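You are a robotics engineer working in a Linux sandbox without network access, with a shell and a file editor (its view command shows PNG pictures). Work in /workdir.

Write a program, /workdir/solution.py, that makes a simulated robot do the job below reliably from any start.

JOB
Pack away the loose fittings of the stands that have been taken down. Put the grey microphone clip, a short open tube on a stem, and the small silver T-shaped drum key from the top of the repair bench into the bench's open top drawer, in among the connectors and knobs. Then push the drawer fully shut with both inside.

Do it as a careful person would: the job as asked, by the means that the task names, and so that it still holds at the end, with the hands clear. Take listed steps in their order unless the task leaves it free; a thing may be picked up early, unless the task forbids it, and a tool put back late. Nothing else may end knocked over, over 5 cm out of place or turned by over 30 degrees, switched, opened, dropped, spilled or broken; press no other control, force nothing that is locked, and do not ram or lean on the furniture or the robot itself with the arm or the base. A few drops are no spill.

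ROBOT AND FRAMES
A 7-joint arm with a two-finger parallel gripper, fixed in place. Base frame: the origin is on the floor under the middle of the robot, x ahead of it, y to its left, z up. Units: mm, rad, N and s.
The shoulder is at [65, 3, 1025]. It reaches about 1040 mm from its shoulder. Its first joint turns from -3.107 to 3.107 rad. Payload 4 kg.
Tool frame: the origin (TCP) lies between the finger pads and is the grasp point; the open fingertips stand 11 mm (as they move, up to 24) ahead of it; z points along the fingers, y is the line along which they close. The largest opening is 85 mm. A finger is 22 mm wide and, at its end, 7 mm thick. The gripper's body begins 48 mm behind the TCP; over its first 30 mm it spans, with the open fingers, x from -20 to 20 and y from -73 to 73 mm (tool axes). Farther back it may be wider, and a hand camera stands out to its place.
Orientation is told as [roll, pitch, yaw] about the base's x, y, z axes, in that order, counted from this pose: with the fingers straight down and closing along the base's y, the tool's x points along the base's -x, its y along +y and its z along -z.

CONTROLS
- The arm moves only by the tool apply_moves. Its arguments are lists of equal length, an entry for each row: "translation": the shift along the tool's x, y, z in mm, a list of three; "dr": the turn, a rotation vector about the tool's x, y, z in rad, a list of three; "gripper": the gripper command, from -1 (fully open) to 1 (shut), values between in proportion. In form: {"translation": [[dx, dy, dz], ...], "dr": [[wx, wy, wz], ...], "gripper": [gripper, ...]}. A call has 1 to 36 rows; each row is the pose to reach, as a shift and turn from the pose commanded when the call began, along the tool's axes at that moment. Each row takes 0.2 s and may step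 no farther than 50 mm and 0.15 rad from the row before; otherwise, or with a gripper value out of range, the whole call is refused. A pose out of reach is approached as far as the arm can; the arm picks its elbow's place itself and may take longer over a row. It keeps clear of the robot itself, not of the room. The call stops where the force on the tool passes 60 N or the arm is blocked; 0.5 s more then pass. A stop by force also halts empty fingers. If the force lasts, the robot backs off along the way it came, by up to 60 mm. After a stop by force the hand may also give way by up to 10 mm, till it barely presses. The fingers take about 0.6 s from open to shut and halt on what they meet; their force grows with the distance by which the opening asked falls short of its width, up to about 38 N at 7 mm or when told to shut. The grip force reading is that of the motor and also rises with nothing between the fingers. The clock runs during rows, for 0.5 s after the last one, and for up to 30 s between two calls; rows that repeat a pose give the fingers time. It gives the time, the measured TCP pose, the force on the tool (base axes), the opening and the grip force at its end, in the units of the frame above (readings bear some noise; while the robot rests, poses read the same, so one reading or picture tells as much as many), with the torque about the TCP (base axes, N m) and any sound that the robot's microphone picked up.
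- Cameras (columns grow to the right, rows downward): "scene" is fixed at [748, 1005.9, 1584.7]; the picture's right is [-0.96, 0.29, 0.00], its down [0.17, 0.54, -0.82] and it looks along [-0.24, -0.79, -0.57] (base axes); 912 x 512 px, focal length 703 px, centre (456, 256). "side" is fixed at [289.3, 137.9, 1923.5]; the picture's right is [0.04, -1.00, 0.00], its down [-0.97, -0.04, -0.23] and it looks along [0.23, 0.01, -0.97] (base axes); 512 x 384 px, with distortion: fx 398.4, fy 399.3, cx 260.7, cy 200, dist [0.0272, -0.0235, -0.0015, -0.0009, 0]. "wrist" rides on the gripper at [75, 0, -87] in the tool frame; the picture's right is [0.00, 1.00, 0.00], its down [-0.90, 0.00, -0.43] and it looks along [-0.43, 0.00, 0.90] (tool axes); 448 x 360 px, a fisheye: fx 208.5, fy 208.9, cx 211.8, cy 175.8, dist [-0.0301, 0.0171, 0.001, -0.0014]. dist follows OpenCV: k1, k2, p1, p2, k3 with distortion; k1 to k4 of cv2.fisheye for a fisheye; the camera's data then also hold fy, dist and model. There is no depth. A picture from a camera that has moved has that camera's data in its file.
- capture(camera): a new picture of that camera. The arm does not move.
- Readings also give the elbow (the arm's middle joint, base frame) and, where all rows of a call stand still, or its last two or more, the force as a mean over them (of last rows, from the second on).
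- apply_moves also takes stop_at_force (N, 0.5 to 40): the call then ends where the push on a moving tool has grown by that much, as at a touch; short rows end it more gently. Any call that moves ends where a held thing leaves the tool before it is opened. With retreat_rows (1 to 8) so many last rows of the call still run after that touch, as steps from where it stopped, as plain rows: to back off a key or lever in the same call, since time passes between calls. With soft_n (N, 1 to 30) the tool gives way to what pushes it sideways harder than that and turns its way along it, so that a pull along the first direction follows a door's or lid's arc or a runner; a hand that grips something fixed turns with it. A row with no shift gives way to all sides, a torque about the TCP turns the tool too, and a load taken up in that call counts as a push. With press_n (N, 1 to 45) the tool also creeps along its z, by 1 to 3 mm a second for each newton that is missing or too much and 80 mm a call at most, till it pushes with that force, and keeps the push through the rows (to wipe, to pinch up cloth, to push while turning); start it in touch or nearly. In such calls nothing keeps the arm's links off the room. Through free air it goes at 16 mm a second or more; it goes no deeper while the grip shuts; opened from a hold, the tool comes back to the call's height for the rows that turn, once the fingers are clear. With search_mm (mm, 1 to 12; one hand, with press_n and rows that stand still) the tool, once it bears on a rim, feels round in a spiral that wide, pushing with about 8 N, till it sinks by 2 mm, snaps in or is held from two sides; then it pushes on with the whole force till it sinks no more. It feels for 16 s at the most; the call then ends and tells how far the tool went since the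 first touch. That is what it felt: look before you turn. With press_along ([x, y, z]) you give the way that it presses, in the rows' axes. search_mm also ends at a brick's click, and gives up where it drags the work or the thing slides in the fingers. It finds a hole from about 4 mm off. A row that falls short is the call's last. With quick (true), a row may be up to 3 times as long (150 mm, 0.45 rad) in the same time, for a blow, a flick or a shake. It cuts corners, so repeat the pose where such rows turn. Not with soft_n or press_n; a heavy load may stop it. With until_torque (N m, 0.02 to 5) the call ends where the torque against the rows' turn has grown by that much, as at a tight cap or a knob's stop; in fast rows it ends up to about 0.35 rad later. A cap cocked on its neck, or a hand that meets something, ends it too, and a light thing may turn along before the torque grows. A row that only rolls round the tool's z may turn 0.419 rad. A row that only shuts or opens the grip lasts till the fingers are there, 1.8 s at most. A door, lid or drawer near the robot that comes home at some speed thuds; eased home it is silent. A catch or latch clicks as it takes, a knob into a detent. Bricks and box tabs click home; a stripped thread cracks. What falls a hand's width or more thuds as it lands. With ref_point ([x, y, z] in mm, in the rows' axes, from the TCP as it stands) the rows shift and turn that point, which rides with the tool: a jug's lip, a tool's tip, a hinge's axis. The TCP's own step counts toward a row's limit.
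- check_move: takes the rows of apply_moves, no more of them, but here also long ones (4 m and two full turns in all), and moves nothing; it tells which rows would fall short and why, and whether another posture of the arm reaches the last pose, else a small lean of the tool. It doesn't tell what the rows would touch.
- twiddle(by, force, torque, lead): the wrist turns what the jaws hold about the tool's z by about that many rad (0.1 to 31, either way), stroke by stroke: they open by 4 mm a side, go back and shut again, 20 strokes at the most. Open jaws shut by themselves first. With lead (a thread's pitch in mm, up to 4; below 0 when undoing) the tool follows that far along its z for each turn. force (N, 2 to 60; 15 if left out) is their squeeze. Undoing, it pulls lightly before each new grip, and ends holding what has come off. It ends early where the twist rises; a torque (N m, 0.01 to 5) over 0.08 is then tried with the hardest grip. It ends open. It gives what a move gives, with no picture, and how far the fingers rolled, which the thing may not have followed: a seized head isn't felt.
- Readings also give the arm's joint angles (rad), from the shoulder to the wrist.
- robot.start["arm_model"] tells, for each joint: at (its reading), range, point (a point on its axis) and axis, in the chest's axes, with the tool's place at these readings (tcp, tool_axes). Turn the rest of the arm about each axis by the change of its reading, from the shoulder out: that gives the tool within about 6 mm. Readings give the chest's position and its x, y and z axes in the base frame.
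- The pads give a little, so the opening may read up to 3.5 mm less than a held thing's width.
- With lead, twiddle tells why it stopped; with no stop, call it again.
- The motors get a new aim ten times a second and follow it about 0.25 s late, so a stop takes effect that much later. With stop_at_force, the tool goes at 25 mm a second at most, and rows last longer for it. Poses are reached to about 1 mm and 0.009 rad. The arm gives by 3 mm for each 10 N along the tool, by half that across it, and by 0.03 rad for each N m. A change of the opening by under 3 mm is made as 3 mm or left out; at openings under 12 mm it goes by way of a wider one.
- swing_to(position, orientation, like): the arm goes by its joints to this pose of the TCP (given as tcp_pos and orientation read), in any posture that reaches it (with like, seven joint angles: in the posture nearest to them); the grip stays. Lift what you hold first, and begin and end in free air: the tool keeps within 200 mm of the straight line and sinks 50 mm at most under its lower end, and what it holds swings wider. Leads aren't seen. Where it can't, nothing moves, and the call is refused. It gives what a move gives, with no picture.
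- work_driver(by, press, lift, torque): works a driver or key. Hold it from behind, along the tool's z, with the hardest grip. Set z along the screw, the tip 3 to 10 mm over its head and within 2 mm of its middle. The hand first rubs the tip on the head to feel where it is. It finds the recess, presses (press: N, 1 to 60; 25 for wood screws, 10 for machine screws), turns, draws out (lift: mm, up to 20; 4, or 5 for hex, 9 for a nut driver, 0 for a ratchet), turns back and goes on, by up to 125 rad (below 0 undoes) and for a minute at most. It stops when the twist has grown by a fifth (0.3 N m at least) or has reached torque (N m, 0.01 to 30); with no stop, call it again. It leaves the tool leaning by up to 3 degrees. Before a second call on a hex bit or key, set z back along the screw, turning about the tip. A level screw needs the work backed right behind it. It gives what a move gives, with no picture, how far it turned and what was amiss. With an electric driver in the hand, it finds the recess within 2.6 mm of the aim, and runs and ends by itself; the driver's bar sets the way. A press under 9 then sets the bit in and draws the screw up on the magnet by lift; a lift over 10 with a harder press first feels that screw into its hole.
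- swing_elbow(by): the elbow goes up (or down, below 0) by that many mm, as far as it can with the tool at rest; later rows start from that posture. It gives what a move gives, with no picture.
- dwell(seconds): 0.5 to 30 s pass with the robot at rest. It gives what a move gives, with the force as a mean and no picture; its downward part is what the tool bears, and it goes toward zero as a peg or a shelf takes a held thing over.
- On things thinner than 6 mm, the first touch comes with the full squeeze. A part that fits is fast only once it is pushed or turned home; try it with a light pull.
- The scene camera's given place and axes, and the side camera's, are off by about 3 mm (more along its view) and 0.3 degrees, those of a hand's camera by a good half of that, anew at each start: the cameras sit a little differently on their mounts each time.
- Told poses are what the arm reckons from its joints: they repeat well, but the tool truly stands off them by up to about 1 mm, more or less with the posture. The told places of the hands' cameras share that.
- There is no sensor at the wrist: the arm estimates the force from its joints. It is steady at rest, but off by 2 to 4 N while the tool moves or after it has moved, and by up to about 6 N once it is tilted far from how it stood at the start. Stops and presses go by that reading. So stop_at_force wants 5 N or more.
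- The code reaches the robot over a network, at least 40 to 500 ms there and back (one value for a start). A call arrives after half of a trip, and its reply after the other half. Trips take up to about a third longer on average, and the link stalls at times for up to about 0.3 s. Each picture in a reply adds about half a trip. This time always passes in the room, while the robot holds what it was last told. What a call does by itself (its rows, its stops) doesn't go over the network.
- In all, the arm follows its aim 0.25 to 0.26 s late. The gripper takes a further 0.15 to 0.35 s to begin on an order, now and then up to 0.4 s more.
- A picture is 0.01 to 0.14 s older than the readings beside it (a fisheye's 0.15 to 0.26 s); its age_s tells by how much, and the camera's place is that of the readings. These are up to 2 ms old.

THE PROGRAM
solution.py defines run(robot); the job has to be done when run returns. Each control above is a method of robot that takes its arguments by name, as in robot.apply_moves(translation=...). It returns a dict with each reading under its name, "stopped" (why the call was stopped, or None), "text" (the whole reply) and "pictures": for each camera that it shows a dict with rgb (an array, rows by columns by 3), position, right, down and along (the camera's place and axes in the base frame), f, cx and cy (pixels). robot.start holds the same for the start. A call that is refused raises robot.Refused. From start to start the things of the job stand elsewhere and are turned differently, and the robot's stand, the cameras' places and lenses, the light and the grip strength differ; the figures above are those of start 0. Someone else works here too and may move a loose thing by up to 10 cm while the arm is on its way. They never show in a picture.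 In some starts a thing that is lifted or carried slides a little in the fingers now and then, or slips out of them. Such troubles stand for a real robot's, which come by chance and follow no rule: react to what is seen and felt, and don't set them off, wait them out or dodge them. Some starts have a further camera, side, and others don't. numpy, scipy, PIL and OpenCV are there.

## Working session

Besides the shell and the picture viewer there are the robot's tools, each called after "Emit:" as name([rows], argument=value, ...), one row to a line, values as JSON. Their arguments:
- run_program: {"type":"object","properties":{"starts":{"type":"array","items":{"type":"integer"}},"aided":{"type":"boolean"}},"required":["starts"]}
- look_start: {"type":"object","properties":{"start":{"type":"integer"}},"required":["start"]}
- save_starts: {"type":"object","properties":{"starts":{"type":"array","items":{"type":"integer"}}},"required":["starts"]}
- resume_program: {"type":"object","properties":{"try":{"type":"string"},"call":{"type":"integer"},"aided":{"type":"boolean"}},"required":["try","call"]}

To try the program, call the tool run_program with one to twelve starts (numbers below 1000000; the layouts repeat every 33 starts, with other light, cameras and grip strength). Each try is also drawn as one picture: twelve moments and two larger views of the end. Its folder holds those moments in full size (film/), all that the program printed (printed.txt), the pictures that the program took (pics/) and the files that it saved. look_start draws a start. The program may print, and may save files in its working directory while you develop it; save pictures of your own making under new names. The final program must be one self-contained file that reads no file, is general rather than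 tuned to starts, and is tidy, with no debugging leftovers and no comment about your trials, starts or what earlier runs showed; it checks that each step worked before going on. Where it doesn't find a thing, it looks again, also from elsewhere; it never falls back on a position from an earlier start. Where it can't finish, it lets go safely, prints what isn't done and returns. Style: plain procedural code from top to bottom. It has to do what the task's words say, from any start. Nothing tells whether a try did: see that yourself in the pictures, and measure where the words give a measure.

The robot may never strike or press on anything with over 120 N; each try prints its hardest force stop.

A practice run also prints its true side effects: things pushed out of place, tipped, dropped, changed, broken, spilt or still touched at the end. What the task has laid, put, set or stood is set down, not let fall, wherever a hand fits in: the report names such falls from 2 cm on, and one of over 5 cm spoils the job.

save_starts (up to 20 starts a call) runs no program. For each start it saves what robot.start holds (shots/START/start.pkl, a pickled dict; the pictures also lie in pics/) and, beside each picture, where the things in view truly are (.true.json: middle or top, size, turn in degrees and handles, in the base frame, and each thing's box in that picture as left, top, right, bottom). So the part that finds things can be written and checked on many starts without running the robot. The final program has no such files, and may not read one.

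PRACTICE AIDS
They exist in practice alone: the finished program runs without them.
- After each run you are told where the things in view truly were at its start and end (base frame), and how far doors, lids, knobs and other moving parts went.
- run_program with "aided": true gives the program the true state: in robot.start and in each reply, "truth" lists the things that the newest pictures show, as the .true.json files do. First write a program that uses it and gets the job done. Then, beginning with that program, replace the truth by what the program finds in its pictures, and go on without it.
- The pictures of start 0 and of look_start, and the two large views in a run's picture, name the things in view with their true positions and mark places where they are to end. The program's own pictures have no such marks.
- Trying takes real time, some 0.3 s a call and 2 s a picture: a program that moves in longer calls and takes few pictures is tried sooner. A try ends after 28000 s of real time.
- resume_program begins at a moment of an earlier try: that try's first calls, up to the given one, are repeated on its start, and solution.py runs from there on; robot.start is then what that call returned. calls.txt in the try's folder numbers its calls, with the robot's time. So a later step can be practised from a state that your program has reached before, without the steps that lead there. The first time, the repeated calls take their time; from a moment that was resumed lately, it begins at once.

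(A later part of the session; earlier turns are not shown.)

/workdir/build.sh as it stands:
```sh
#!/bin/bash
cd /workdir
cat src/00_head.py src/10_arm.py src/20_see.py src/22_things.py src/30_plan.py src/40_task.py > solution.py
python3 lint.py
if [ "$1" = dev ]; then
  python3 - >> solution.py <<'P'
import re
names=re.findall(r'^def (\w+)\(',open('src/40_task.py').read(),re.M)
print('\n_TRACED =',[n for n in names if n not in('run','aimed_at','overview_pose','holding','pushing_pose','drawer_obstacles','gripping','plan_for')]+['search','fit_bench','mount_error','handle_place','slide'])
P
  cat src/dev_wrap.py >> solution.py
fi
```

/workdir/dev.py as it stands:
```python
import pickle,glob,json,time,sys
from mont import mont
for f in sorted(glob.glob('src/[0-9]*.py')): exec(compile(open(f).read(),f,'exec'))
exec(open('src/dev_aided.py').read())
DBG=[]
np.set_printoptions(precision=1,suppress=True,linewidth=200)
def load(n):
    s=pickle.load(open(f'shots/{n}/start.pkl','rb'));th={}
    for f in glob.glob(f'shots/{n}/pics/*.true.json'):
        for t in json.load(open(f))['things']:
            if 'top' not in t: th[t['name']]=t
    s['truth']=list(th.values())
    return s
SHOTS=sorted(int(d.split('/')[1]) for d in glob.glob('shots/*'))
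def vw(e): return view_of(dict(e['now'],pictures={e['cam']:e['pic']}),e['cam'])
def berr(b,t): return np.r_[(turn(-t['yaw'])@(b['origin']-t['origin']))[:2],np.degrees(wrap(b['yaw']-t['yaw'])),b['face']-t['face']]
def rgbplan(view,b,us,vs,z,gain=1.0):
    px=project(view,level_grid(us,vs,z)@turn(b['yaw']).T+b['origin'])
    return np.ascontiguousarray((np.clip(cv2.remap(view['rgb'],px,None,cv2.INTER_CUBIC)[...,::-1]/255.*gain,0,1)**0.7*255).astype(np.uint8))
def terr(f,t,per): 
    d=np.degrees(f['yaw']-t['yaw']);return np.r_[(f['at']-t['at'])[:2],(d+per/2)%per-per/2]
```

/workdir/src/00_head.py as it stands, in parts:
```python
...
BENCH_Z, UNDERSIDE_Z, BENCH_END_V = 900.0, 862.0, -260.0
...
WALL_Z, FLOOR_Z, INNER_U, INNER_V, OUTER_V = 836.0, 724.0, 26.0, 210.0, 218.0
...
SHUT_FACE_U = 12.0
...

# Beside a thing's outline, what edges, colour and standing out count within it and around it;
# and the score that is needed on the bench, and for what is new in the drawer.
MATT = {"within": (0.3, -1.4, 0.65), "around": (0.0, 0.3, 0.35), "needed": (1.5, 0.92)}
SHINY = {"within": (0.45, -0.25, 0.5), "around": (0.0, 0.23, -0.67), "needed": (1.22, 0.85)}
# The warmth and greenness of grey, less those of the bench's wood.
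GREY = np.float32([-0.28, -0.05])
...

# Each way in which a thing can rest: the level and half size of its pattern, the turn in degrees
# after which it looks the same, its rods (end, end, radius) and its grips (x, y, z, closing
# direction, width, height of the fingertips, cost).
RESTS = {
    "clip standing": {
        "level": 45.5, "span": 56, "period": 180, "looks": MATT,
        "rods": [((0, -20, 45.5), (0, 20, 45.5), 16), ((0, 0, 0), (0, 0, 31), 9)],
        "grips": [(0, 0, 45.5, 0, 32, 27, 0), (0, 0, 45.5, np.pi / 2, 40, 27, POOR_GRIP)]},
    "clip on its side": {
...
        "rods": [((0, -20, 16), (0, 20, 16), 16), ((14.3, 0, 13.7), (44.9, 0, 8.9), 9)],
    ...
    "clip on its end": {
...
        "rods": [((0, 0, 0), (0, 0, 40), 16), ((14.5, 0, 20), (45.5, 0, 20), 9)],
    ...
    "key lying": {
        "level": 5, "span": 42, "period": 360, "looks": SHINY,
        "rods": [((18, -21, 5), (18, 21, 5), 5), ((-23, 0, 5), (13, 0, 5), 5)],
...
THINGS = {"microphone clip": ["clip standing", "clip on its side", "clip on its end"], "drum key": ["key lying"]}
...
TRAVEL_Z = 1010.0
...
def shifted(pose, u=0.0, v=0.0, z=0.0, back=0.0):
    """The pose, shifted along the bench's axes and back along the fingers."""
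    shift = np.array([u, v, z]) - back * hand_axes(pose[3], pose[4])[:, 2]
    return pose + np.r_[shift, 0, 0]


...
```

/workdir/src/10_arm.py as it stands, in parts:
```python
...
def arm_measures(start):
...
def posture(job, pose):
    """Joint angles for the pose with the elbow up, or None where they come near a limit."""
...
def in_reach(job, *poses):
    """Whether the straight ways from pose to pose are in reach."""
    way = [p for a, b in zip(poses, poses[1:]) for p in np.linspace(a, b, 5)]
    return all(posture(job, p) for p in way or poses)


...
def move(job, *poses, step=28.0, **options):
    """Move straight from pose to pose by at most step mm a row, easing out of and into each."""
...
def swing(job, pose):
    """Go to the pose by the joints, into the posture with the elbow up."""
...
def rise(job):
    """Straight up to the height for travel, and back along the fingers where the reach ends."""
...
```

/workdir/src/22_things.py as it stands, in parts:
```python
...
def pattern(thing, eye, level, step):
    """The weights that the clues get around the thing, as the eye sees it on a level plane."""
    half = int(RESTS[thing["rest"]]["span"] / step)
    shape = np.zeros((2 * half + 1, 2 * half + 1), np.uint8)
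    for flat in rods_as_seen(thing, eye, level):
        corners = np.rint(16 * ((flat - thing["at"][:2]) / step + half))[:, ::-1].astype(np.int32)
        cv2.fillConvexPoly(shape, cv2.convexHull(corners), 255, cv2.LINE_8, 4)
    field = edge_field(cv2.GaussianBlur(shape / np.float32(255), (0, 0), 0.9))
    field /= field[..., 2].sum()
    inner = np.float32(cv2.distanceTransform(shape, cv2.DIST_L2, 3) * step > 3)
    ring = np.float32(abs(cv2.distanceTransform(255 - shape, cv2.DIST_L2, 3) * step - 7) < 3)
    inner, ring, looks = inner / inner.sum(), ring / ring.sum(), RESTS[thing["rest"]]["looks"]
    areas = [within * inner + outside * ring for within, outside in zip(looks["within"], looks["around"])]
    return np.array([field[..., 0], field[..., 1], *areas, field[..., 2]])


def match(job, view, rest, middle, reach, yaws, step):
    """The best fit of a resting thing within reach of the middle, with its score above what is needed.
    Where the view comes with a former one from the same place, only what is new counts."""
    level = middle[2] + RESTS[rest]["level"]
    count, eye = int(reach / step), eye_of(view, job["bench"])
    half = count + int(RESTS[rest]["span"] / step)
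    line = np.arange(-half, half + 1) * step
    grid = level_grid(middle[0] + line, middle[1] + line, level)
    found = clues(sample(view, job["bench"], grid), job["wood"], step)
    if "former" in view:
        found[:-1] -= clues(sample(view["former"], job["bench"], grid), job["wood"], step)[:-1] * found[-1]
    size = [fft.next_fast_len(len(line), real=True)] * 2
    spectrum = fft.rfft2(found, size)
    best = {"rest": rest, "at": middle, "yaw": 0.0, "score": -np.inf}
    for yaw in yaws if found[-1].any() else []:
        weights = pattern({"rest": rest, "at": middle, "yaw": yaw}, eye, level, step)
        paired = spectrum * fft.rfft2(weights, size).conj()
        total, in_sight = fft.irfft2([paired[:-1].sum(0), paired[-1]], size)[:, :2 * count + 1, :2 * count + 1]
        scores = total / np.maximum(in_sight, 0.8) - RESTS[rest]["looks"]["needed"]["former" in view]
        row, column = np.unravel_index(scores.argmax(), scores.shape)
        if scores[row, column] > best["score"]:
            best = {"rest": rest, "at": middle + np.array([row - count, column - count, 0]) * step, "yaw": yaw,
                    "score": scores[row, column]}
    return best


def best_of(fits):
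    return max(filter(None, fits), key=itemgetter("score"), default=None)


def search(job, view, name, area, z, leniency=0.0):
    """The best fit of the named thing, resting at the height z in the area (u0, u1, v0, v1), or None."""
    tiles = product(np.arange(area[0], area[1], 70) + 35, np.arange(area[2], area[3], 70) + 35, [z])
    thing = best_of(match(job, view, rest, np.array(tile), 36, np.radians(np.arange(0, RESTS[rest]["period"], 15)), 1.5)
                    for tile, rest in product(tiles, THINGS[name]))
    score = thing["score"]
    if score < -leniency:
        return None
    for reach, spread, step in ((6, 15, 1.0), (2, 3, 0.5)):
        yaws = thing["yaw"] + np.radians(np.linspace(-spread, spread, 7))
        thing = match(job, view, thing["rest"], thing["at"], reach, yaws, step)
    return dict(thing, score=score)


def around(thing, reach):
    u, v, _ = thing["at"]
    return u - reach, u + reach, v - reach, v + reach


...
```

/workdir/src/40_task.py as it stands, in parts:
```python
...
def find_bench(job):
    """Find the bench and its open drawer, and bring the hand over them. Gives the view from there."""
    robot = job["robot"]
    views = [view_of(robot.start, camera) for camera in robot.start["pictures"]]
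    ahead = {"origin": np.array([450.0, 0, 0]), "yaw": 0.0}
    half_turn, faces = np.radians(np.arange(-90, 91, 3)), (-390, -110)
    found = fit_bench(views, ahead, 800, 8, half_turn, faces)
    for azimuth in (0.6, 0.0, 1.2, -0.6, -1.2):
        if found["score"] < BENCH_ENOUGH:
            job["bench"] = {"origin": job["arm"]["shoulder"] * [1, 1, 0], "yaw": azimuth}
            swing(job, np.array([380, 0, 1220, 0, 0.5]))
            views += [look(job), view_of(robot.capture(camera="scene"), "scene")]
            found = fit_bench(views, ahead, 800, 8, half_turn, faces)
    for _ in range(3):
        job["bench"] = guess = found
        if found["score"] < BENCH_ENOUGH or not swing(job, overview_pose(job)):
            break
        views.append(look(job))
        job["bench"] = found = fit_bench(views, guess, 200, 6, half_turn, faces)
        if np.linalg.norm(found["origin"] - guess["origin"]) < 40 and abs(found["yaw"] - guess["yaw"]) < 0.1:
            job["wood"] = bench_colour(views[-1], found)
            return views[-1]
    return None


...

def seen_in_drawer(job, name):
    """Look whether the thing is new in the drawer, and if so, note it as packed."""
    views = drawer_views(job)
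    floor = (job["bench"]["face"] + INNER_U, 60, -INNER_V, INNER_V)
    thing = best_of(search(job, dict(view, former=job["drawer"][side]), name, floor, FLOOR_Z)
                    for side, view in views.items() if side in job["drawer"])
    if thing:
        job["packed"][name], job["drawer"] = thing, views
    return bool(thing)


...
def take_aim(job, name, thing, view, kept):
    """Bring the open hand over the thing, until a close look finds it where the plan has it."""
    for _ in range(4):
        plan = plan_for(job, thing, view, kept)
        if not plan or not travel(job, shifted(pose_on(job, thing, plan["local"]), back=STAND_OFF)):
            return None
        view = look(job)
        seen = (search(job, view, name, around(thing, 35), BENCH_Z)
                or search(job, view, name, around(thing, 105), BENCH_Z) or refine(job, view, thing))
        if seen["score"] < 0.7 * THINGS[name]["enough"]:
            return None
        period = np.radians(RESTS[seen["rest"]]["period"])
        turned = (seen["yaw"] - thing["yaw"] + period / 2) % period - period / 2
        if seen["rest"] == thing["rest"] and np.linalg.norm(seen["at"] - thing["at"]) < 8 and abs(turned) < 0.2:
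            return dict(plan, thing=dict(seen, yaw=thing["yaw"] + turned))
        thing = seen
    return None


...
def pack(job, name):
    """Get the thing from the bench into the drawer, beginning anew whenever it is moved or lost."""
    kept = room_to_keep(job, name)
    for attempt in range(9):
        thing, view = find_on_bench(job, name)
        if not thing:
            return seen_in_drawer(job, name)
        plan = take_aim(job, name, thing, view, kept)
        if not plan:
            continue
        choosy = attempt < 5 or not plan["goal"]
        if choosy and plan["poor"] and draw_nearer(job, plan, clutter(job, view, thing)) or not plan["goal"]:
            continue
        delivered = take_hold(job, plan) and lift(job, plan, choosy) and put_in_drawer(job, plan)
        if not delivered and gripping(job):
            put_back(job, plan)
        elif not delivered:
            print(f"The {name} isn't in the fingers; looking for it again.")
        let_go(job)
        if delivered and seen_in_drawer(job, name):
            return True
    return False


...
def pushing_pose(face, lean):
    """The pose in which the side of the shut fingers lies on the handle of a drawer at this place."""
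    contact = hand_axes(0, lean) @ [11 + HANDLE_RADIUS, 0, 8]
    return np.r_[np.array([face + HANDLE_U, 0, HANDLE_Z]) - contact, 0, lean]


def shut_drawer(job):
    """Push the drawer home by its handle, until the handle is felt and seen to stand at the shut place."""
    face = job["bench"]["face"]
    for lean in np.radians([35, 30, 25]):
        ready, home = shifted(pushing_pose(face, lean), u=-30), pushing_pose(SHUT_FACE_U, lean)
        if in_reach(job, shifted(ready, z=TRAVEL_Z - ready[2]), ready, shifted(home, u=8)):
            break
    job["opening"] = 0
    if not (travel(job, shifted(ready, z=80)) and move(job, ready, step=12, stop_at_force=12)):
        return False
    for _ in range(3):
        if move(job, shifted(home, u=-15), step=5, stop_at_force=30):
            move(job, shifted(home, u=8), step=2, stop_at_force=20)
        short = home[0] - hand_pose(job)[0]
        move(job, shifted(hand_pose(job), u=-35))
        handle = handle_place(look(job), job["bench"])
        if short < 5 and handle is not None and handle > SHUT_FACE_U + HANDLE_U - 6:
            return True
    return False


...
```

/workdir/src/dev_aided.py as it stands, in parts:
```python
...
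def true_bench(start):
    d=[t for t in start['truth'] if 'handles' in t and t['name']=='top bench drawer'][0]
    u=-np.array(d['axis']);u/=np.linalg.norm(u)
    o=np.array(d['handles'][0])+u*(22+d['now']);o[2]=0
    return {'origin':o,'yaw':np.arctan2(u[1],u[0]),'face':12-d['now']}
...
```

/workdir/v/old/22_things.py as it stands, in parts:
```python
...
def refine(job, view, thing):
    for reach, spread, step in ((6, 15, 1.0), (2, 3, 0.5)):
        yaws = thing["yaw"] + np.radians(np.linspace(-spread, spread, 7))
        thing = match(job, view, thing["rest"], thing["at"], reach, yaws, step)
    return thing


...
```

```bash
cd /workdir && cat > t_feat4.py <<'E'
import pickle,sys,numpy as np
from scipy.optimize import minimize
np.set_printoptions(precision=2,suppress=True,linewidth=220)
R=pickle.load(open('v/featc0.pkl','rb'))+pickle.load(open('v/featc1.pkl','rb'))
NAMES=['e0','s0i','s0r','e2','s2i','s2r','ti','tr','t1i','t1r','oi','or','Oi','Or','di','dr','sight']
D=[]
for r in R:
    c=r['c'];t=r['true']
    if not len(c) or (r['run'],r['z'])==('019_start3308',724): continue
    T=c[:0];W=c[:0];F=c
    if t is not None and abs(t[3]-r['z'])<60:
        d=np.linalg.norm(c[:,:2]-t[:2],axis=1);k=1 if t[4]>30 else 0;dy=abs((c[:,2]-t[2]+90)%180-90)
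        T=c[(d<(18 if k else 6))&(dy<25)&(c[:,-1]==k)&(c[:,-2]>.85)];W=c[(d<50)&((c[:,-1]!=k)|(d>(25 if k else 10)))];F=c[d>=50]
        if not len(T): W=c[:0]
    D.append((r,T,W,F))
def ev(w,bias,show=3):
    x=np.array([w.get(n,0) for n in NAMES]);sc=lambda a:a[:,3:-1]@x-np.array(bias)[a[:,-1].astype(int)]
    print(w,bias)
    for z in(900,724):
        Q=[d for d in D if d[0]['z']==z];P=[d for d in Q if len(d[1])]
        t=np.array([sc(d[1]).max() for d in P]);wr=np.array([sc(d[2]).max(initial=-9) for d in P]);f=np.array([sc(d[3]).max(initial=-9) for d in Q]);side=np.array([d[0]['true'][4]>30 for d in P]);ov=np.array([d[0]['tag'] in('find_on_bench','survey','drawer_views') for d in P])
        print('  ',z,'true',np.sort(t)[:4],'overview',np.sort(t[ov])[:3],'med %.2f'%np.median(t),'false',np.sort(f)[::-1][:3],'vs wrong',np.sort(t-wr)[:5],'side',t[side],(t-wr)[side])
def fit(names,lam=0.03):
    idx=[3+NAMES.index(n) for n in names]
    ext=lambda a,z:np.c_[a[:,idx],-np.tile([z==900,z==724],(len(a),1)).astype(float),-1.*(a[:,-1]==1),-1.*(a[:,-1]==2)]
    T=[ext(t,r['z']) for r,t,w,f in D if len(t)];W=[ext(w,r['z']) for r,t,w,f in D if len(t)];F=np.vstack([ext(f,r['z']) for r,t,w,f in D])
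    wt=np.array([4 if r['true'][4]>30 else 1 for r,t,w,f in D if len(t)])
    def loss(x):
        t=np.array([a[(a@x).argmax()] for a in T]);u=np.array([a[(a@x).argmax()] for a in W]);a=-t@x;c=F@x;e=(u-t)@x;sg=lambda a:1/(1+np.exp(-a));w=np.r_[x[:-4],0,0,x[-2:]]
        return wt@np.logaddexp(0,a)+np.logaddexp(0,c).sum()+wt@np.logaddexp(0,e)+lam*w@w,-(wt*sg(a))@t+sg(c)@F+(wt*sg(e))@(u-t)+2*lam*w
    o=minimize(loss,np.r_[np.eye(len(idx))[0]*10,3,3,0,0],jac=True,method='L-BFGS-B');x=o.x;s=x[0]
    print('thr',x[-4:-2]/s,'scale %.1f loss %.1f'%(s,o.fun),end=' ');ev({n:round(float(v/s),2) for n,v in zip(names,x)},[0,*(x[-2:]/s).round(2).tolist()])
if __name__=='__main__':
    ev({'e0':1,'s0i':-.3,'ti':-.4},[0,0,0])
    ev({'e2':1,'s2i':.3,'ti':-1.4,'tr':.3,'oi':.65,'or':.35},[0,0,0])
    fit(['e2','s2i','ti','tr','oi','or']);fit(['e2','s2i','s2r','ti','tr','oi','or']);fit(['e2','ti','tr','oi']);fit(['e2','e0','s2i','s2r','ti','tr','oi','or'])
E
timeout 570 python3 -u t_feat4.py
```

```text
{'e0': 1, 's0i': -0.3, 'ti': -0.4} [0, 0, 0]
   900 true [0.14 0.26 0.35 0.36] overview [0.4  0.43 0.46] med 0.54 false [0.39 0.38 0.38] vs wrong [-0.    0.08  0.08  0.16  0.17] side [0.4  0.14] [0.26 0.08]
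   724 true [0.46 0.47 0.55 0.6 ] overview [0.46 0.47 0.55] med 0.76 false [0.42 0.42 0.39] vs wrong [-0.3  -0.2  -0.04 -0.03 -0.02] side [0.72 0.65 0.55] [0.34 0.12 0.21]
{'e2': 1, 's2i': 0.3, 'ti': -1.4, 'tr': 0.3, 'oi': 0.65, 'or': 0.35} [0, 0, 0]
   900 true [1.43 1.49 1.51 1.55] overview [1.8  1.81 1.81] med 1.98 false [1.39 1.39 1.35] vs wrong [0.1  0.11 0.14 0.23 0.28] side [1.86 1.43] [0.36 0.1 ]
   724 true [0.93 1.01 1.03 1.03] overview [0.93 1.01 1.03] med 1.38 false [0.81 0.77 0.76] vs wrong [-0.31 -0.24 -0.06 -0.03 -0.01] side [1.64 1.66 1.19] [0.3  0.04 0.22]
thr [1.29 0.96] scale 14.3 loss 50.7 {'e2': 1.0, 's2i': -0.09, 'ti': -1.43, 'tr': 0.25, 'oi': 0.92, 'or': 0.12} [0, 0.04, 0.4]
   900 true [1.16 1.26 1.26 1.31] overview [1.54 1.55 1.56] med 1.78 false [1.13 1.07 1.04] vs wrong [0.19 0.29 0.38 0.4  0.46] side [1.58 1.16] [0.38 0.46]
   724 true [0.99 1.05 1.06 1.09] overview [0.99 1.05 1.06] med 1.46 false [0.79 0.75 0.67] vs wrong [0.01 0.01 0.06 0.08 0.09] side [1.59 1.62 1.16] [0.24 0.32 0.18]
thr [1.27 0.96] scale 14.3 loss 50.7 {'e2': 1.0, 's2i': -0.08, 's2r': -0.04, 'ti': -1.43, 'tr': 0.24, 'oi': 0.91, 'or': 0.14} [0, 0.03, 0.4]
   900 true [1.14 1.23 1.24 1.28] overview [1.52 1.52 1.53] med 1.75 false [1.1  1.04 1.01] vs wrong [0.18 0.28 0.39 0.39 0.46] side [1.56 1.14] [0.39 0.47]
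   724 true [0.98 1.05 1.06 1.09] overview [0.98 1.05 1.06] med 1.46 false [0.79 0.75 0.68] vs wrong [-0.    0.    0.05  0.07  0.09] side [1.6  1.63 1.17] [0.25 0.33 0.19]
thr [1.23 0.93] scale 14.8 loss 51.1 {'e2': 1.0, 'ti': -1.39, 'tr': 0.2, 'oi': 0.85} [0, 0.03, 0.39]
   900 true [1.1  1.19 1.21 1.24] overview [1.46 1.46 1.46] med 1.70 false [1.07 1.02 0.99] vs wrong [0.19 0.3  0.38 0.38 0.44] side [1.5 1.1] [0.38 0.46]
   724 true [0.96 1.02 1.03 1.04] overview [0.96 1.02 1.03] med 1.42 false [0.77 0.73 0.66] vs wrong [-0.01 -0.    0.06  0.07  0.08] side [1.55 1.6  1.14] [0.23 0.32 0.18]
thr [2.52 1.78] scale 8.0 loss 45.0 {'e2': 1.0, 'e0': 1.29, 's2i': -0.05, 's2r': -0.13, 'ti': -2.27, 'tr': 0.57, 'oi': 1.53, 'or': 0.1} [0, 0.03, 0.78]
   900 true [2.24 2.46 2.51 2.58] overview [3.01 3.07 3.07] med 3.51 false [2.19 2.11 2.1 ] vs wrong [0.43 0.46 0.75 0.78 0.8 ] side [3.11 2.24] [0.75 0.96]
   724 true [1.8  2.02 2.13 2.15] overview [1.8  2.02 2.13] med 2.85 false [1.37 1.3  1.25] vs wrong [0.04 0.05 0.09 0.14 0.2 ] side [3.08 3.14 2.23] [0.69 0.89 0.45]
```

```bash
cd /workdir && python3 - <<'E'
def sub(f,a,b):
    s=open(f).read();assert s.count(a)==1,(f,a,s.count(a));open(f,'w').write(s.replace(a,b))
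H='src/00_head.py'
sub(H,'''# Beside a thing's outline, what edges, colour and standing out count within it and around it;
# and the score that is needed on the bench, and for what is new in the drawer.
MATT = {"within": (0.3, -1.4, 0.65), "around": (0.0, 0.3, 0.35), "needed": (1.5, 0.92)}
SHINY = {"within": (0.45, -0.25, 0.5), "around": (0.0, 0.23, -0.67), "needed": (1.22, 0.85)}
''','''# Beside a thing's outline: what edges, colour and standing out count, (within it, around it).
MATT = [(0.0, 0.0), (-1.4, 0.2), (0.85, 0.0)]
SHINY = [(0.45, 0.0), (-0.25, 0.23), (0.5, -0.67)]
''')
sub(H,'''# Each way in which a thing can rest: the level and half size of its pattern, the turn in degrees
# after which it looks the same, its rods (end, end, radius) and its grips (x, y, z, closing
# direction, width, height of the fingertips, cost).
''','''# Each way in which a thing can rest: the level and half size of its pattern, the turn in degrees
# after which it looks the same, the score needed (on the bench, as new in the drawer), its rods
# (end, end, radius) and its grips (x, y, z, closing direction, width, height of the fingertips, cost).
''')
sub(H,'"period": 180, "looks": MATT,','"period": 180, "looks": MATT, "needed": (1.25, 0.92),')
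sub(H,'"level": 16, "span": 60, "period": 360, "looks": MATT,','"level": 16, "span": 60, "period": 360, "looks": MATT, "needed": (1.25, 0.95),')
sub(H,'"level": 20, "span": 60, "period": 360, "looks": MATT,','"level": 20, "span": 60, "period": 360, "looks": MATT, "needed": (1.4, 1.35),')
sub(H,'"looks": SHINY,','"looks": SHINY, "needed": (1.22, 0.8),')
T='src/22_things.py'
sub(T,'''    inner, ring, looks = inner / inner.sum(), ring / ring.sum(), RESTS[thing["rest"]]["looks"]
    areas = [within * inner + outside * ring for within, outside in zip(looks["within"], looks["around"])]
''','''    areas = [within * inner / inner.sum() + outside * ring / ring.sum()
             for within, outside in RESTS[thing["rest"]]["looks"]]
''')
sub(T,'RESTS[rest]["looks"]["needed"]','RESTS[rest]["needed"]')
sub(T,'''    tiles = product(np.arange(area[0], area[1], 70) + 35, np.arange(area[2], area[3], 70) + 35, [z])
    thing = best_of(match(job, view, rest, np.array(tile), 36, np.radians(np.arange(0, RESTS[rest]["period"], 15)), 1.5)
                    for tile, rest in product(tiles, THINGS[name]))
''','''    reach = min(35, (area[1] - area[0]) / 2)
    us, vs = (np.arange(low, high - 1, 2 * reach) + reach for low, high in (area[:2], area[2:]))
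    yaws = {rest: np.radians(np.arange(0, RESTS[rest]["period"], 15)) for rest in THINGS[name]}
    thing = best_of(match(job, view, rest, np.array([u, v, z]), reach + 1, yaws[rest], 1.5)
                    for u, v, rest in product(us, vs, yaws))
''')
K='src/40_task.py'
sub(K,'''def seen_in_drawer(job, name):''','''def seen_in_drawer(job, name, leniency=0.0):''')
sub(K,'''name, floor, FLOOR_Z)
''','''name, floor, FLOOR_Z, leniency)
''')
sub(K,'''        seen = (search(job, view, name, around(thing, 35), BENCH_Z)
                or search(job, view, name, around(thing, 105), BENCH_Z) or refine(job, view, thing))
        if seen["score"] < 0.7 * THINGS[name]["enough"]:
            return None
''','''        seen = (search(job, view, name, around(thing, 105), BENCH_Z)
                or search(job, view, name, around(thing, 6), BENCH_Z, LENIENCY))
        if not seen:
            return None
''')
sub(K,'if delivered and seen_in_drawer(job, name):','if delivered and seen_in_drawer(job, name, LENIENCY):')
sub(H,'''# The warmth and greenness''','''# How much less of a score is needed where a thing is already known to be.
LENIENCY = 0.2
# The warmth and greenness''')
s=open(K).read();a=s.index('def shut_drawer');b=s.index('    for _ in range(3):\n        if move(job, shifted(home')
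s=s[:a]+'''def reach_handle(job):
    """Bring the shut fingers down in front of the handle, the hand steep so as to keep off the robot's body."""
    job["opening"] = 0
    for lean, gap in ((12, 30), (2, 18), (25, 18)):
        ready = shifted(pushing_pose(job["bench"]["face"], np.radians(lean)), u=-gap)
        if (rise(job) and swing(job, shifted(ready, z=TRAVEL_Z - ready[2])) and move(job, shifted(ready, z=80))
                and move(job, ready, step=12, stop_at_force=12)):
            return True
    return False


def shut_drawer(job):
    """Push the drawer home by its handle, until the handle is felt and seen to stand at the shut place.
    On the way the hand leans back, to stay clear of the bench's edge."""
    homes = [pushing_pose(SHUT_FACE_U, lean) for lean in np.radians([35, 30, 25])]
    home = next((pose for pose in homes if in_reach(job, shifted(pose, u=-45), shifted(pose, u=8))), homes[0])
    if not reach_handle(job):
        return False
'''+s[b:]
open(K,'w').write(s)
E
./build.sh dev; cat > t_push.py <<'E'
exec(open('dev.py').read())
for n in range(33):
    s=load(n);job={'arm':arm_measures(s),'bench':true_bench(s)};b=job['bench'];line='%2d %s y%.0f f%.0f'%(n,b['origin'][:2],np.degrees(b['yaw']),b['face'])
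    homes=[pushing_pose(SHUT_FACE_U,l) for l in np.radians([35,30,25])]
    home=next((p for p in homes if in_reach(job,shifted(p,u=-45),shifted(p,u=8))),None)
    line+=' home %s'%(home is not None and round(np.degrees(home[4])))
    for lean,gap in((12,30),(2,18),(25,30)):
        r=shifted(pushing_pose(b['face'],np.radians(lean)),u=-gap);q=posture(job,r)
        line+=' | %s %s'%(in_reach(job,shifted(r,z=TRAVEL_Z-r[2]),r,shifted(home,u=-15)),q and '%.2f %.2f'%(q[3],q[5]))
    print(line)
E
python3 t_push.py
```

```text
unused: []
long lines: [] lines 1085
 0 [670. 280.] y-0 f-238 home 35 | True 2.12 0.37 | True 1.97 0.56 | True 2.26 0.38
 1 [570. 330.] y-0 f-238 home 35 | True 2.15 0.43 | True 2.05 0.53 | True 2.22 0.49
 2 [570. 280.] y-0 f-238 home 30 | True 2.29 0.34 | True 2.18 0.45 | True 2.38 0.44
 3 [520. 380.] y-0 f-238 home 35 | True 2.04 0.52 | True 1.97 0.57 | True 2.08 0.59
 4 [620. 280.] y-0 f-238 home 30 | True 2.22 0.35 | True 2.08 0.50 | True 2.33 0.41
 5 [620. 280.] y-0 f-238 home 30 | True 2.22 0.35 | True 2.08 0.50 | True 2.33 0.41
 6 [370. 530.] y-0 f-238 home 35 | True 1.51 0.88 | True 1.52 0.84 | True 1.47 0.99
 7 [570. 330.] y-0 f-238 home 35 | True 2.15 0.43 | True 2.05 0.53 | True 2.22 0.49
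 8 [570. 280.] y-0 f-238 home 30 | True 2.29 0.34 | True 2.18 0.44 | True 2.38 0.44
 9 [620. 280.] y-0 f-238 home 30 | True 2.22 0.35 | True 2.08 0.50 | True 2.33 0.41
10 [205.3 601.3] y45 f-238 home 35 | True 2.15 0.41 | True 2.04 0.53 | True 2.23 0.47
11 [620. 230.] y-0 f-238 home 25 | True 2.35 0.26 | True 2.20 0.43 | False None
12 [620. 280.] y-0 f-238 home 30 | True 2.22 0.35 | True 2.08 0.50 | True 2.33 0.41
13 [570. 330.] y-0 f-238 home 35 | True 2.15 0.43 | True 2.05 0.53 | True 2.22 0.49
14 [620. 230.] y-0 f-238 home 25 | True 2.35 0.26 | True 2.20 0.43 | False None
15 [320. 580.] y-0 f-238 home 35 | True 1.26 1.03 | True 1.30 0.97 | True 1.19 1.15
16 [620. 280.] y-0 f-238 home 30 | True 2.22 0.35 | True 2.08 0.50 | True 2.33 0.41
17 [620. 330.] y-0 f-238 home 35 | True 2.08 0.44 | True 1.96 0.57 | True 2.18 0.46
18 [570. 230.] y-0 f-238 home 25 | False None | True 2.30 0.37 | False None
19 [620. 280.] y-0 f-238 home 30 | True 2.22 0.35 | True 2.08 0.50 | True 2.33 0.41
20 [570. 280.] y-0 f-238 home 30 | True 2.29 0.34 | True 2.18 0.44 | True 2.38 0.44
21 [570. 330.] y-0 f-238 home 35 | True 2.15 0.43 | True 2.05 0.53 | True 2.22 0.49
22 [620. 330.] y-0 f-238 home 35 | True 2.08 0.44 | True 1.96 0.57 | True 2.18 0.46
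23 [620. 230.] y-0 f-238 home 25 | True 2.34 0.26 | True 2.20 0.43 | False None
24 [570. 230.] y-0 f-238 home 25 | False None | True 2.31 0.37 | False None
25 [620. 280.] y-0 f-238 home 30 | True 2.22 0.35 | True 2.08 0.50 | True 2.33 0.41
26 [620. 230.] y-0 f-238 home 25 | True 2.35 0.26 | True 2.20 0.43 | False None
27 [620. 280.] y-0 f-238 home 30 | True 2.22 0.35 | True 2.08 0.50 | True 2.33 0.41
28 [670. 280.] y-0 f-238 home 35 | True 2.13 0.37 | True 1.97 0.56 | True 2.26 0.38
29 [565.3  42.7] y-45 f-238 home 35 | True 2.03 0.59 | True 2.03 0.55 | True 1.99 0.74
30 [620. 280.] y-0 f-238 home 30 | True 2.22 0.35 | True 2.08 0.50 | True 2.33 0.41
31 [620. 280.] y-0 f-238 home 30 | True 2.22 0.35 | True 2.08 0.50 | True 2.33 0.41
32 [620. 230.] y-0 f-238 home 25 | True 2.35 0.26 | True 2.20 0.43 | False None
```

```bash
cd /workdir && sed -i 's/for lean, gap in ((12, 30), (2, 18), (25, 18)):/for lean, gap in ((0, 28), (10, 15)):/' src/40_task.py && ./build.sh dev && python3 - <<'E'
s=open('solution.py').read().replace('\n_TRACED =','\n_TAKE,_LOWER,_LET=take_hold,lower,let_go\n_TRACED =')+open('src/dev_far.py').read()
open('solution.py','w').write(s)
E
grep -n "THINGS\[name\]" solution.py
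```

```text
unused: []
long lines: [] lines 1085
573:    yaws = {rest: np.radians(np.arange(0, RESTS[rest]["period"], 15)) for rest in THINGS[name]}
1152:        return {'rest':THINGS[name][0],'at':at,'yaw':np.radians(t['yaw'])-b['yaw']}
```

Emit:
run_program(starts=[3331,3308,3388,3311,3318,3324], aided=true)

```text
start 3331: the program ran to its end; ended at 337 s after 122 calls; force stops 0; side effects: none; picture: runs/021_start3331/film.png
truly, at the start (base frame, mm): microphone clip middle [712.0, 158.0, 931.0], turned -62.0 degrees; top bench drawer top [650.0, 280.0, 724.0], turned -90.0 degrees; drum key middle [824.0, 247.0, 905.0], turned 141.0 degrees; top bench drawer middle [583.0, 280.0, 758.0], slid to 250.0 (shut 0.0, open 400.0)
truly, at the end (base frame, mm): microphone clip middle [768.0, 168.0, 755.0], turned -106.0 degrees; drum key middle [768.0, 235.0, 729.0], turned 91.0 degrees; top bench drawer middle [833.0, 280.0, 758.0], slid to -0.0 (shut 0.0, open 400.0); ceramic fuse middle [736.0, 289.0, 903.0], turned 90.0 degrees; ceramic fuse middle [735.0, 234.0, 903.0], turned -79.0 degrees; ceramic fuse middle [745.0, 255.0, 903.0], turned 76.0 degrees; ceramic fuse middle [746.0, 202.0, 903.0], turned -89.0 degrees; fuse checker power button middle [758.0, 400.0, 927.0], slid to -0.0 (shut 0.0, open 2.0); fuse checker middle [790.0, 380.0, 914.0], turned -90.0 degrees; pliers middle [682.0, 500.0, 908.0], turned -100.0 degrees; cable connector middle [716.0, 278.0, 733.0], turned 6.0 degrees; spare knob middle [700.0, 220.0, 733.0], turned 102.0 degrees; cable connector middle [716.0, 318.0, 733.0], turned 6.0 degrees; bench rag middle [819.0, 119.0, 902.0], its own corners [[773.0, 67.0, 901.0], [777.0, 65.0, 902.0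], [778.0, 68.0, 903.0], [774.0, 69.0, 905.0]], 27% lying open; cable connector middle [716.0, 358.0, 733.0], turned 7.0 degrees; spare knob middle [700.0, 185.0, 733.0], turned 35.0 degrees
truly, parts that move: top bench drawer slides from 0 (shut) to 400 (open) mm: 250 at the start, -0 to 250 on the way, -0 at the end; fuse checker power button slides from 0 (shut) to 2 (open) mm: -0 at the start, -0 to -0 on the way, -0 at the end; label printer power button slides from 0 (shut) to 2 (open) mm: -0 at the start, -0 to -0 on the way, -0 at the end; label printer print button slides from 0 (shut) to 2 (open) mm: -0 at the start, -0 to -0 on the way, -0 at the end; label printer lid turns from 0 (shut) to 100 (open) degrees: -0 at the start, -0 to -0 on the way, -0 at the end; valve tester power switch turns from 0 (shut) to 24 (open) degrees: -0 at the start, -0 to -0 on the way, -0 at the end
Done: the clip and the key are in the drawer, and it is shut.

start 3308: the program ran to its end; ended at 294 s after 115 calls; force stops 0; side effects: drum key was dropped, not set down; drum key was let fall 20 cm into its place; picture: runs/021_start3308/film.png
truly, at the start (base frame, mm): microphone clip middle [802.0, 217.0, 931.0], turned -113.0 degrees; top bench drawer top [600.0, 280.0, 724.0], turned -90.0 degrees; drum key middle [602.0, 110.0, 905.0], turned -15.0 degrees; top bench drawer middle [533.0, 280.0, 758.0], slid to 250.0 (shut 0.0, open 400.0); ceramic fuse middle [686.0, 289.0, 903.0], turned 90.0 degrees; ceramic fuse middle [685.0, 234.0, 903.0], turned -79.0 degrees; ceramic fuse middle [695.0, 255.0, 903.0], turned 76.0 degrees; cable connector middle [416.0, 278.0, 733.0], turned 6.0 degrees; cable connector middle [416.0, 318.0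, 733.0], turned 6.0 degrees; pliers middle [632.0, 500.0, 908.0], turned -100.0 degrees; cable connector middle [416.0, 358.0, 733.0], turned 7.0 degrees; spare knob middle [400.0, 220.0, 732.0], turned 102.0 degrees; ceramic fuse middle [696.0, 202.0, 903.0], turned -89.0 degrees; fuse checker power button middle [708.0, 400.0, 927.0], slid to -0.0 (shut 0.0, open 2.0); spare knob middle [445.0, 220.0, 732.0], turned -159.0 degrees; spare knob middle [400.0, 185.0, 732.0], turned 35.0 degrees
truly, at the end (base frame, mm): microphone clip middle [691.0, 198.0, 739.0], turned 84.0 degrees; drum key middle [718.0, 134.0, 729.0], turned -94.0 degrees; top bench drawer middle [783.0, 280.0, 758.0], slid to -0.0 (shut 0.0, open 400.0); ceramic fuse middle [686.0, 289.0, 903.0], turned 90.0 degrees; ceramic fuse middle [685.0, 234.0, 903.0], turned -79.0 degrees; ceramic fuse middle [695.0, 255.0, 903.0], turned 76.0 degrees; ceramic fuse middle [696.0, 202.0, 903.0], turned -89.0 degrees; fuse checker power button middle [708.0, 400.0, 927.0], slid to -0.0 (shut 0.0, open 2.0); fuse checker middle [740.0, 380.0, 914.0], turned -90.0 degrees; pliers middle [632.0, 500.0, 908.0], turned -100.0 degrees; spare knob middle [641.0, 226.0, 733.0], turned 100.0 degrees; cable connector middle [666.0, 278.0, 733.0], turned 6.0 degrees; cable connector middle [666.0, 318.0, 733.0], turned 6.0 degrees; spare knob middle [654.0, 208.0, 733.0], turned 162.0 degrees; bench rag middle [769.0, 119.0, 902.0], its own corners [[723.0, 67.0, 901.0], [727.0, 65.0, 902.0], [728.0, 68.0, 903.0], [724.0, 69.0, 905.0]], 27% lying open; spare knob middle [650.0, 185.0, 733.0], turned 35.0 degrees
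truly, parts that move: top bench drawer slides from 0 (shut) to 400 (open) mm: 250 at the start, -0 to 250 on the way, -0 at the end; fuse checker power button slides from 0 (shut) to 2 (open) mm: -0 at the start, -0 to -0 on the way, -0 at the end; label printer power button slides from 0 (shut) to 2 (open) mm: -0 at the start, -0 to -0 on the way, -0 at the end; label printer print button slides from 0 (shut) to 2 (open) mm: -0 at the start, -0 to -0 on the way, -0 at the end; label printer lid turns from 0 (shut) to 100 (open) degrees: -0 at the start, -0 to -0 on the way, -0 at the end; valve tester power switch turns from 0 (shut) to 24 (open) degrees: -0 at the start, -0 to -0 on the way, -0 at the end
The drum key isn't in the fingers; looking for it again.
Done: the clip and the key are in the drawer, and it is shut.

start 3388: the program ran to its end; ended at 324 s after 135 calls; force stops 0; side effects: none; picture: runs/021_start3388/film.png
truly, at the start (base frame, mm): microphone clip middle [798.0, 301.0, 931.0], turned -177.0 degrees; top bench drawer top [650.0, 330.0, 724.0], turned -90.0 degrees; drum key middle [660.0, 351.0, 905.0], turned 109.0 degrees; top bench drawer middle [583.0, 330.0, 758.0], slid to 250.0 (shut 0.0, open 400.0)
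truly, at the end (base frame, mm): microphone clip middle [768.0, 218.0, 755.0], turned 0.0 degrees; drum key middle [751.0, 297.0, 729.0], turned 0.0 degrees; top bench drawer middle [833.0, 330.0, 758.0], slid to -0.0 (shut 0.0, open 400.0); ceramic fuse middle [736.0, 339.0, 903.0], turned 90.0 degrees; ceramic fuse middle [735.0, 284.0, 903.0], turned -79.0 degrees; ceramic fuse middle [745.0, 305.0, 903.0], turned 76.0 degrees; ceramic fuse middle [746.0, 252.0, 903.0], turned -89.0 degrees; fuse checker power button middle [758.0, 450.0, 927.0], slid to -0.0 (shut 0.0, open 2.0); fuse checker middle [790.0, 430.0, 914.0], turned -90.0 degrees; pliers middle [682.0, 550.0, 908.0], turned -100.0 degrees; cable connector middle [716.0, 328.0, 733.0], turned 6.0 degrees; spare knob middle [700.0, 270.0, 733.0], turned 102.0 degrees; cable connector middle [716.0, 368.0, 733.0], turned 6.0 degrees; bench rag middle [819.0, 169.0, 902.0], its own corners [[773.0, 117.0, 901.0], [777.0, 115.0, 902.0], [778.0, 118.0, 903.0], [774.0, 119.0, 905.0]], 27% lying open; spare knob middle [700.0, 235.0, 733.0], turned 35.0 degrees; cable connector middle [716.0, 408.0, 733.0], turned 7.0 degrees
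truly, parts that move: top bench drawer slides from 0 (shut) to 400 (open) mm: 250 at the start, -0 to 250 on the way, -0 at the end; fuse checker power button slides from 0 (shut) to 2 (open) mm: -0 at the start, -0 to -0 on the way, -0 at the end; label printer power button slides from 0 (shut) to 2 (open) mm: -0 at the start, -0 to -0 on the way, -0 at the end; label printer print button slides from 0 (shut) to 2 (open) mm: -0 at the start, -0 to -0 on the way, -0 at the end; label printer lid turns from 0 (shut) to 100 (open) degrees: -0 at the start, -0 to -0 on the way, -0 at the end; valve tester power switch turns from 0 (shut) to 24 (open) degrees: -0 at the start, -0 to -0 on the way, -0 at the end
Done: the clip and the key are in the drawer, and it is shut.

start 3311: the program ran to its end; ended at 265 s after 110 calls; force stops 0; side effects: none; picture: runs/021_start3311/film.png
truly, at the start (base frame, mm): microphone clip middle [652.0, 110.0, 931.0], turned 18.0 degrees; top bench drawer top [650.0, 230.0, 724.0], turned -90.0 degrees; drum key middle [644.0, 278.0, 905.0], turned 23.0 degrees; top bench drawer middle [583.0, 230.0, 758.0], slid to 250.0 (shut 0.0, open 400.0)
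truly, at the end (base frame, mm): microphone clip middle [766.0, 116.0, 755.0], turned 0.0 degrees; drum key middle [768.0, 185.0, 729.0], turned 91.0 degrees; top bench drawer middle [833.0, 230.0, 758.0], slid to -0.0 (shut 0.0, open 400.0); ceramic fuse middle [736.0, 239.0, 903.0], turned 90.0 degrees; ceramic fuse middle [735.0, 184.0, 903.0], turned -79.0 degrees; ceramic fuse middle [745.0, 205.0, 903.0], turned 76.0 degrees; ceramic fuse middle [746.0, 152.0, 903.0], turned -89.0 degrees; fuse checker power button middle [758.0, 350.0, 927.0], slid to -0.0 (shut 0.0, open 2.0); fuse checker middle [790.0, 330.0, 914.0], turned -90.0 degrees; pliers middle [682.0, 450.0, 908.0], turned -100.0 degrees; cable connector middle [716.0, 228.0, 733.0], turned 6.0 degrees; spare knob middle [700.0, 170.0, 733.0], turned 102.0 degrees; cable connector middle [716.0, 268.0, 733.0], turned 6.0 degrees; bench rag middle [819.0, 69.0, 902.0], its own corners [[773.0, 17.0, 901.0], [777.0, 15.0, 902.0], [778.0, 18.0, 903.0], [774.0, 19.0, 905.0]], 27% lying open; spare knob middle [700.0, 135.0, 733.0], turned 35.0 degrees; cable connector middle [716.0, 308.0, 733.0], turned 7.0 degrees
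truly, parts that move: top bench drawer slides from 0 (shut) to 400 (open) mm: 250 at the start, -0 to 250 on the way, -0 at the end; fuse checker power button slides from 0 (shut) to 2 (open) mm: -0 at the start, -0 to -0 on the way, -0 at the end
The drum key isn't in the fingers; looking for it again.
Done: the clip and the key are in the drawer, and it is shut.

start 3318: the program ran to its end; ended at 248 s after 95 calls; force stops 0; side effects: none; picture: runs/021_start3318/film.png
truly, at the start (base frame, mm): microphone clip middle [588.0, 323.0, 931.0], turned 161.0 degrees; top bench drawer top [600.0, 230.0, 724.0], turned -90.0 degrees; drum key middle [767.0, 195.0, 905.0], turned 8.0 degrees; top bench drawer middle [533.0, 230.0, 758.0], slid to 250.0 (shut 0.0, open 400.0); spare knob middle [445.0, 65.0, 732.0], turned -175.0 degrees; spare knob middle [400.0, 65.0, 732.0], turned 125.0 degrees
truly, at the end (base frame, mm): microphone clip middle [700.0, 291.0, 755.0], turned 151.0 degrees; drum key middle [718.0, 184.0, 729.0], turned 90.0 degrees; top bench drawer middle [783.0, 230.0, 758.0], slid to -0.0 (shut 0.0, open 400.0); ceramic fuse middle [686.0, 239.0, 903.0], turned 90.0 degrees; ceramic fuse middle [685.0, 184.0, 903.0], turned -79.0 degrees; ceramic fuse middle [695.0, 205.0, 903.0], turned 76.0 degrees; ceramic fuse middle [696.0, 152.0, 903.0], turned -89.0 degrees; fuse checker power button middle [708.0, 350.0, 927.0], slid to -0.0 (shut 0.0, open 2.0); fuse checker middle [740.0, 330.0, 914.0], turned -90.0 degrees; pliers middle [632.0, 450.0, 908.0], turned -100.0 degrees; cable connector middle [666.0, 228.0, 733.0], turned 6.0 degrees; spare knob middle [650.0, 170.0, 733.0], turned 102.0 degrees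; cable connector middle [666.0, 268.0, 733.0], turned 6.0 degrees; bench rag middle [769.0, 69.0, 902.0], its own corners [[723.0, 17.0, 901.0], [727.0, 15.0, 902.0], [728.0, 18.0, 903.0], [724.0, 19.0, 905.0]], 27% lying open; spare knob middle [650.0, 135.0, 733.0], turned 35.0 degrees; cable connector middle [666.0, 308.0, 733.0], turned 7.0 degrees
truly, parts that move: top bench drawer slides from 0 (shut) to 400 (open) mm: 250 at the start, -0 to 250 on the way, -0 at the end; fuse checker power button slides from 0 (shut) to 2 (open) mm: -0 at the start, -0 to -0 on the way, -0 at the end; label printer power button slides from 0 (shut) to 2 (open) mm: -0 at the start, -0 to -0 on the way, -0 at the end; label printer print button slides from 0 (shut) to 2 (open) mm: -0 at the start, -0 to -0 on the way, -0 at the end; label printer lid turns from 0 (shut) to 100 (open) degrees: -0 at the start, -0 to -0 on the way, -0 at the end; valve tester power switch turns from 0 (shut) to 24 (open) degrees: -0 at the start, -0 to -0 on the way, -0 at the end
Done: the clip and the key are in the drawer, and it is shut.

start 3324: the program ran to its end; ended at 270 s after 110 calls; force stops 0; side effects: none; picture: runs/021_start3324/film.png
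truly, at the start (base frame, mm): microphone clip middle [602.0, 119.0, 931.0], turned -86.0 degrees; top bench drawer top [600.0, 230.0, 724.0], turned -90.0 degrees; drum key middle [818.0, 215.0, 905.0], turned 115.0 degrees; top bench drawer middle [533.0, 230.0, 758.0], slid to 250.0 (shut 0.0, open 400.0)
truly, at the end (base frame, mm): microphone clip middle [700.0, 289.0, 755.0], turned 180.0 degrees; drum key middle [737.0, 193.0, 729.0], turned 166.0 degrees; top bench drawer middle [783.0, 230.0, 758.0], slid to -0.0 (shut 0.0, open 400.0); ceramic fuse middle [686.0, 239.0, 903.0], turned 90.0 degrees; ceramic fuse middle [685.0, 184.0, 903.0], turned -79.0 degrees; ceramic fuse middle [695.0, 205.0, 903.0], turned 76.0 degrees; ceramic fuse middle [696.0, 152.0, 903.0], turned -89.0 degrees; fuse checker power button middle [708.0, 350.0, 927.0], slid to -0.0 (shut 0.0, open 2.0); fuse checker middle [740.0, 330.0, 914.0], turned -90.0 degrees; pliers middle [632.0, 450.0, 908.0], turned -100.0 degrees; cable connector middle [666.0, 228.0, 733.0], turned 6.0 degrees; spare knob middle [650.0, 170.0, 733.0], turned 102.0 degrees; cable connector middle [666.0, 268.0, 733.0], turned 6.0 degrees; bench rag middle [769.0, 69.0, 902.0], its own corners [[723.0, 17.0, 901.0], [727.0, 15.0, 902.0], [728.0, 18.0, 903.0], [724.0, 19.0, 905.0]], 27% lying open; spare knob middle [650.0, 135.0, 733.0], turned 35.0 degrees; cable connector middle [666.0, 308.0, 733.0], turned 7.0 degrees
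truly, parts that move: top bench drawer slides from 0 (shut) to 400 (open) mm: 250 at the start, -0 to 250 on the way, -0 at the end; fuse checker power button slides from 0 (shut) to 2 (open) mm: -0 at the start, -0 to -0 on the way, -0 at the end; label printer print button slides from 0 (shut) to 2 (open) mm: -0 at the start, -0 to -0 on the way, -0 at the end; label printer power button slides from 0 (shut) to 2 (open) mm: -0 at the start, -0 to -0 on the way, -0 at the end; label printer lid turns from 0 (shut) to 100 (open) degrees: -0 at the start, -0 to -0 on the way, -0 at the end; valve tester power switch turns from 0 (shut) to 24 (open) degrees: -0 at the start, -0 to -0 on the way, -0 at the end
The microphone clip isn't in the fingers; looking for it again.
Done: the clip and the key are in the drawer, and it is shut.
```

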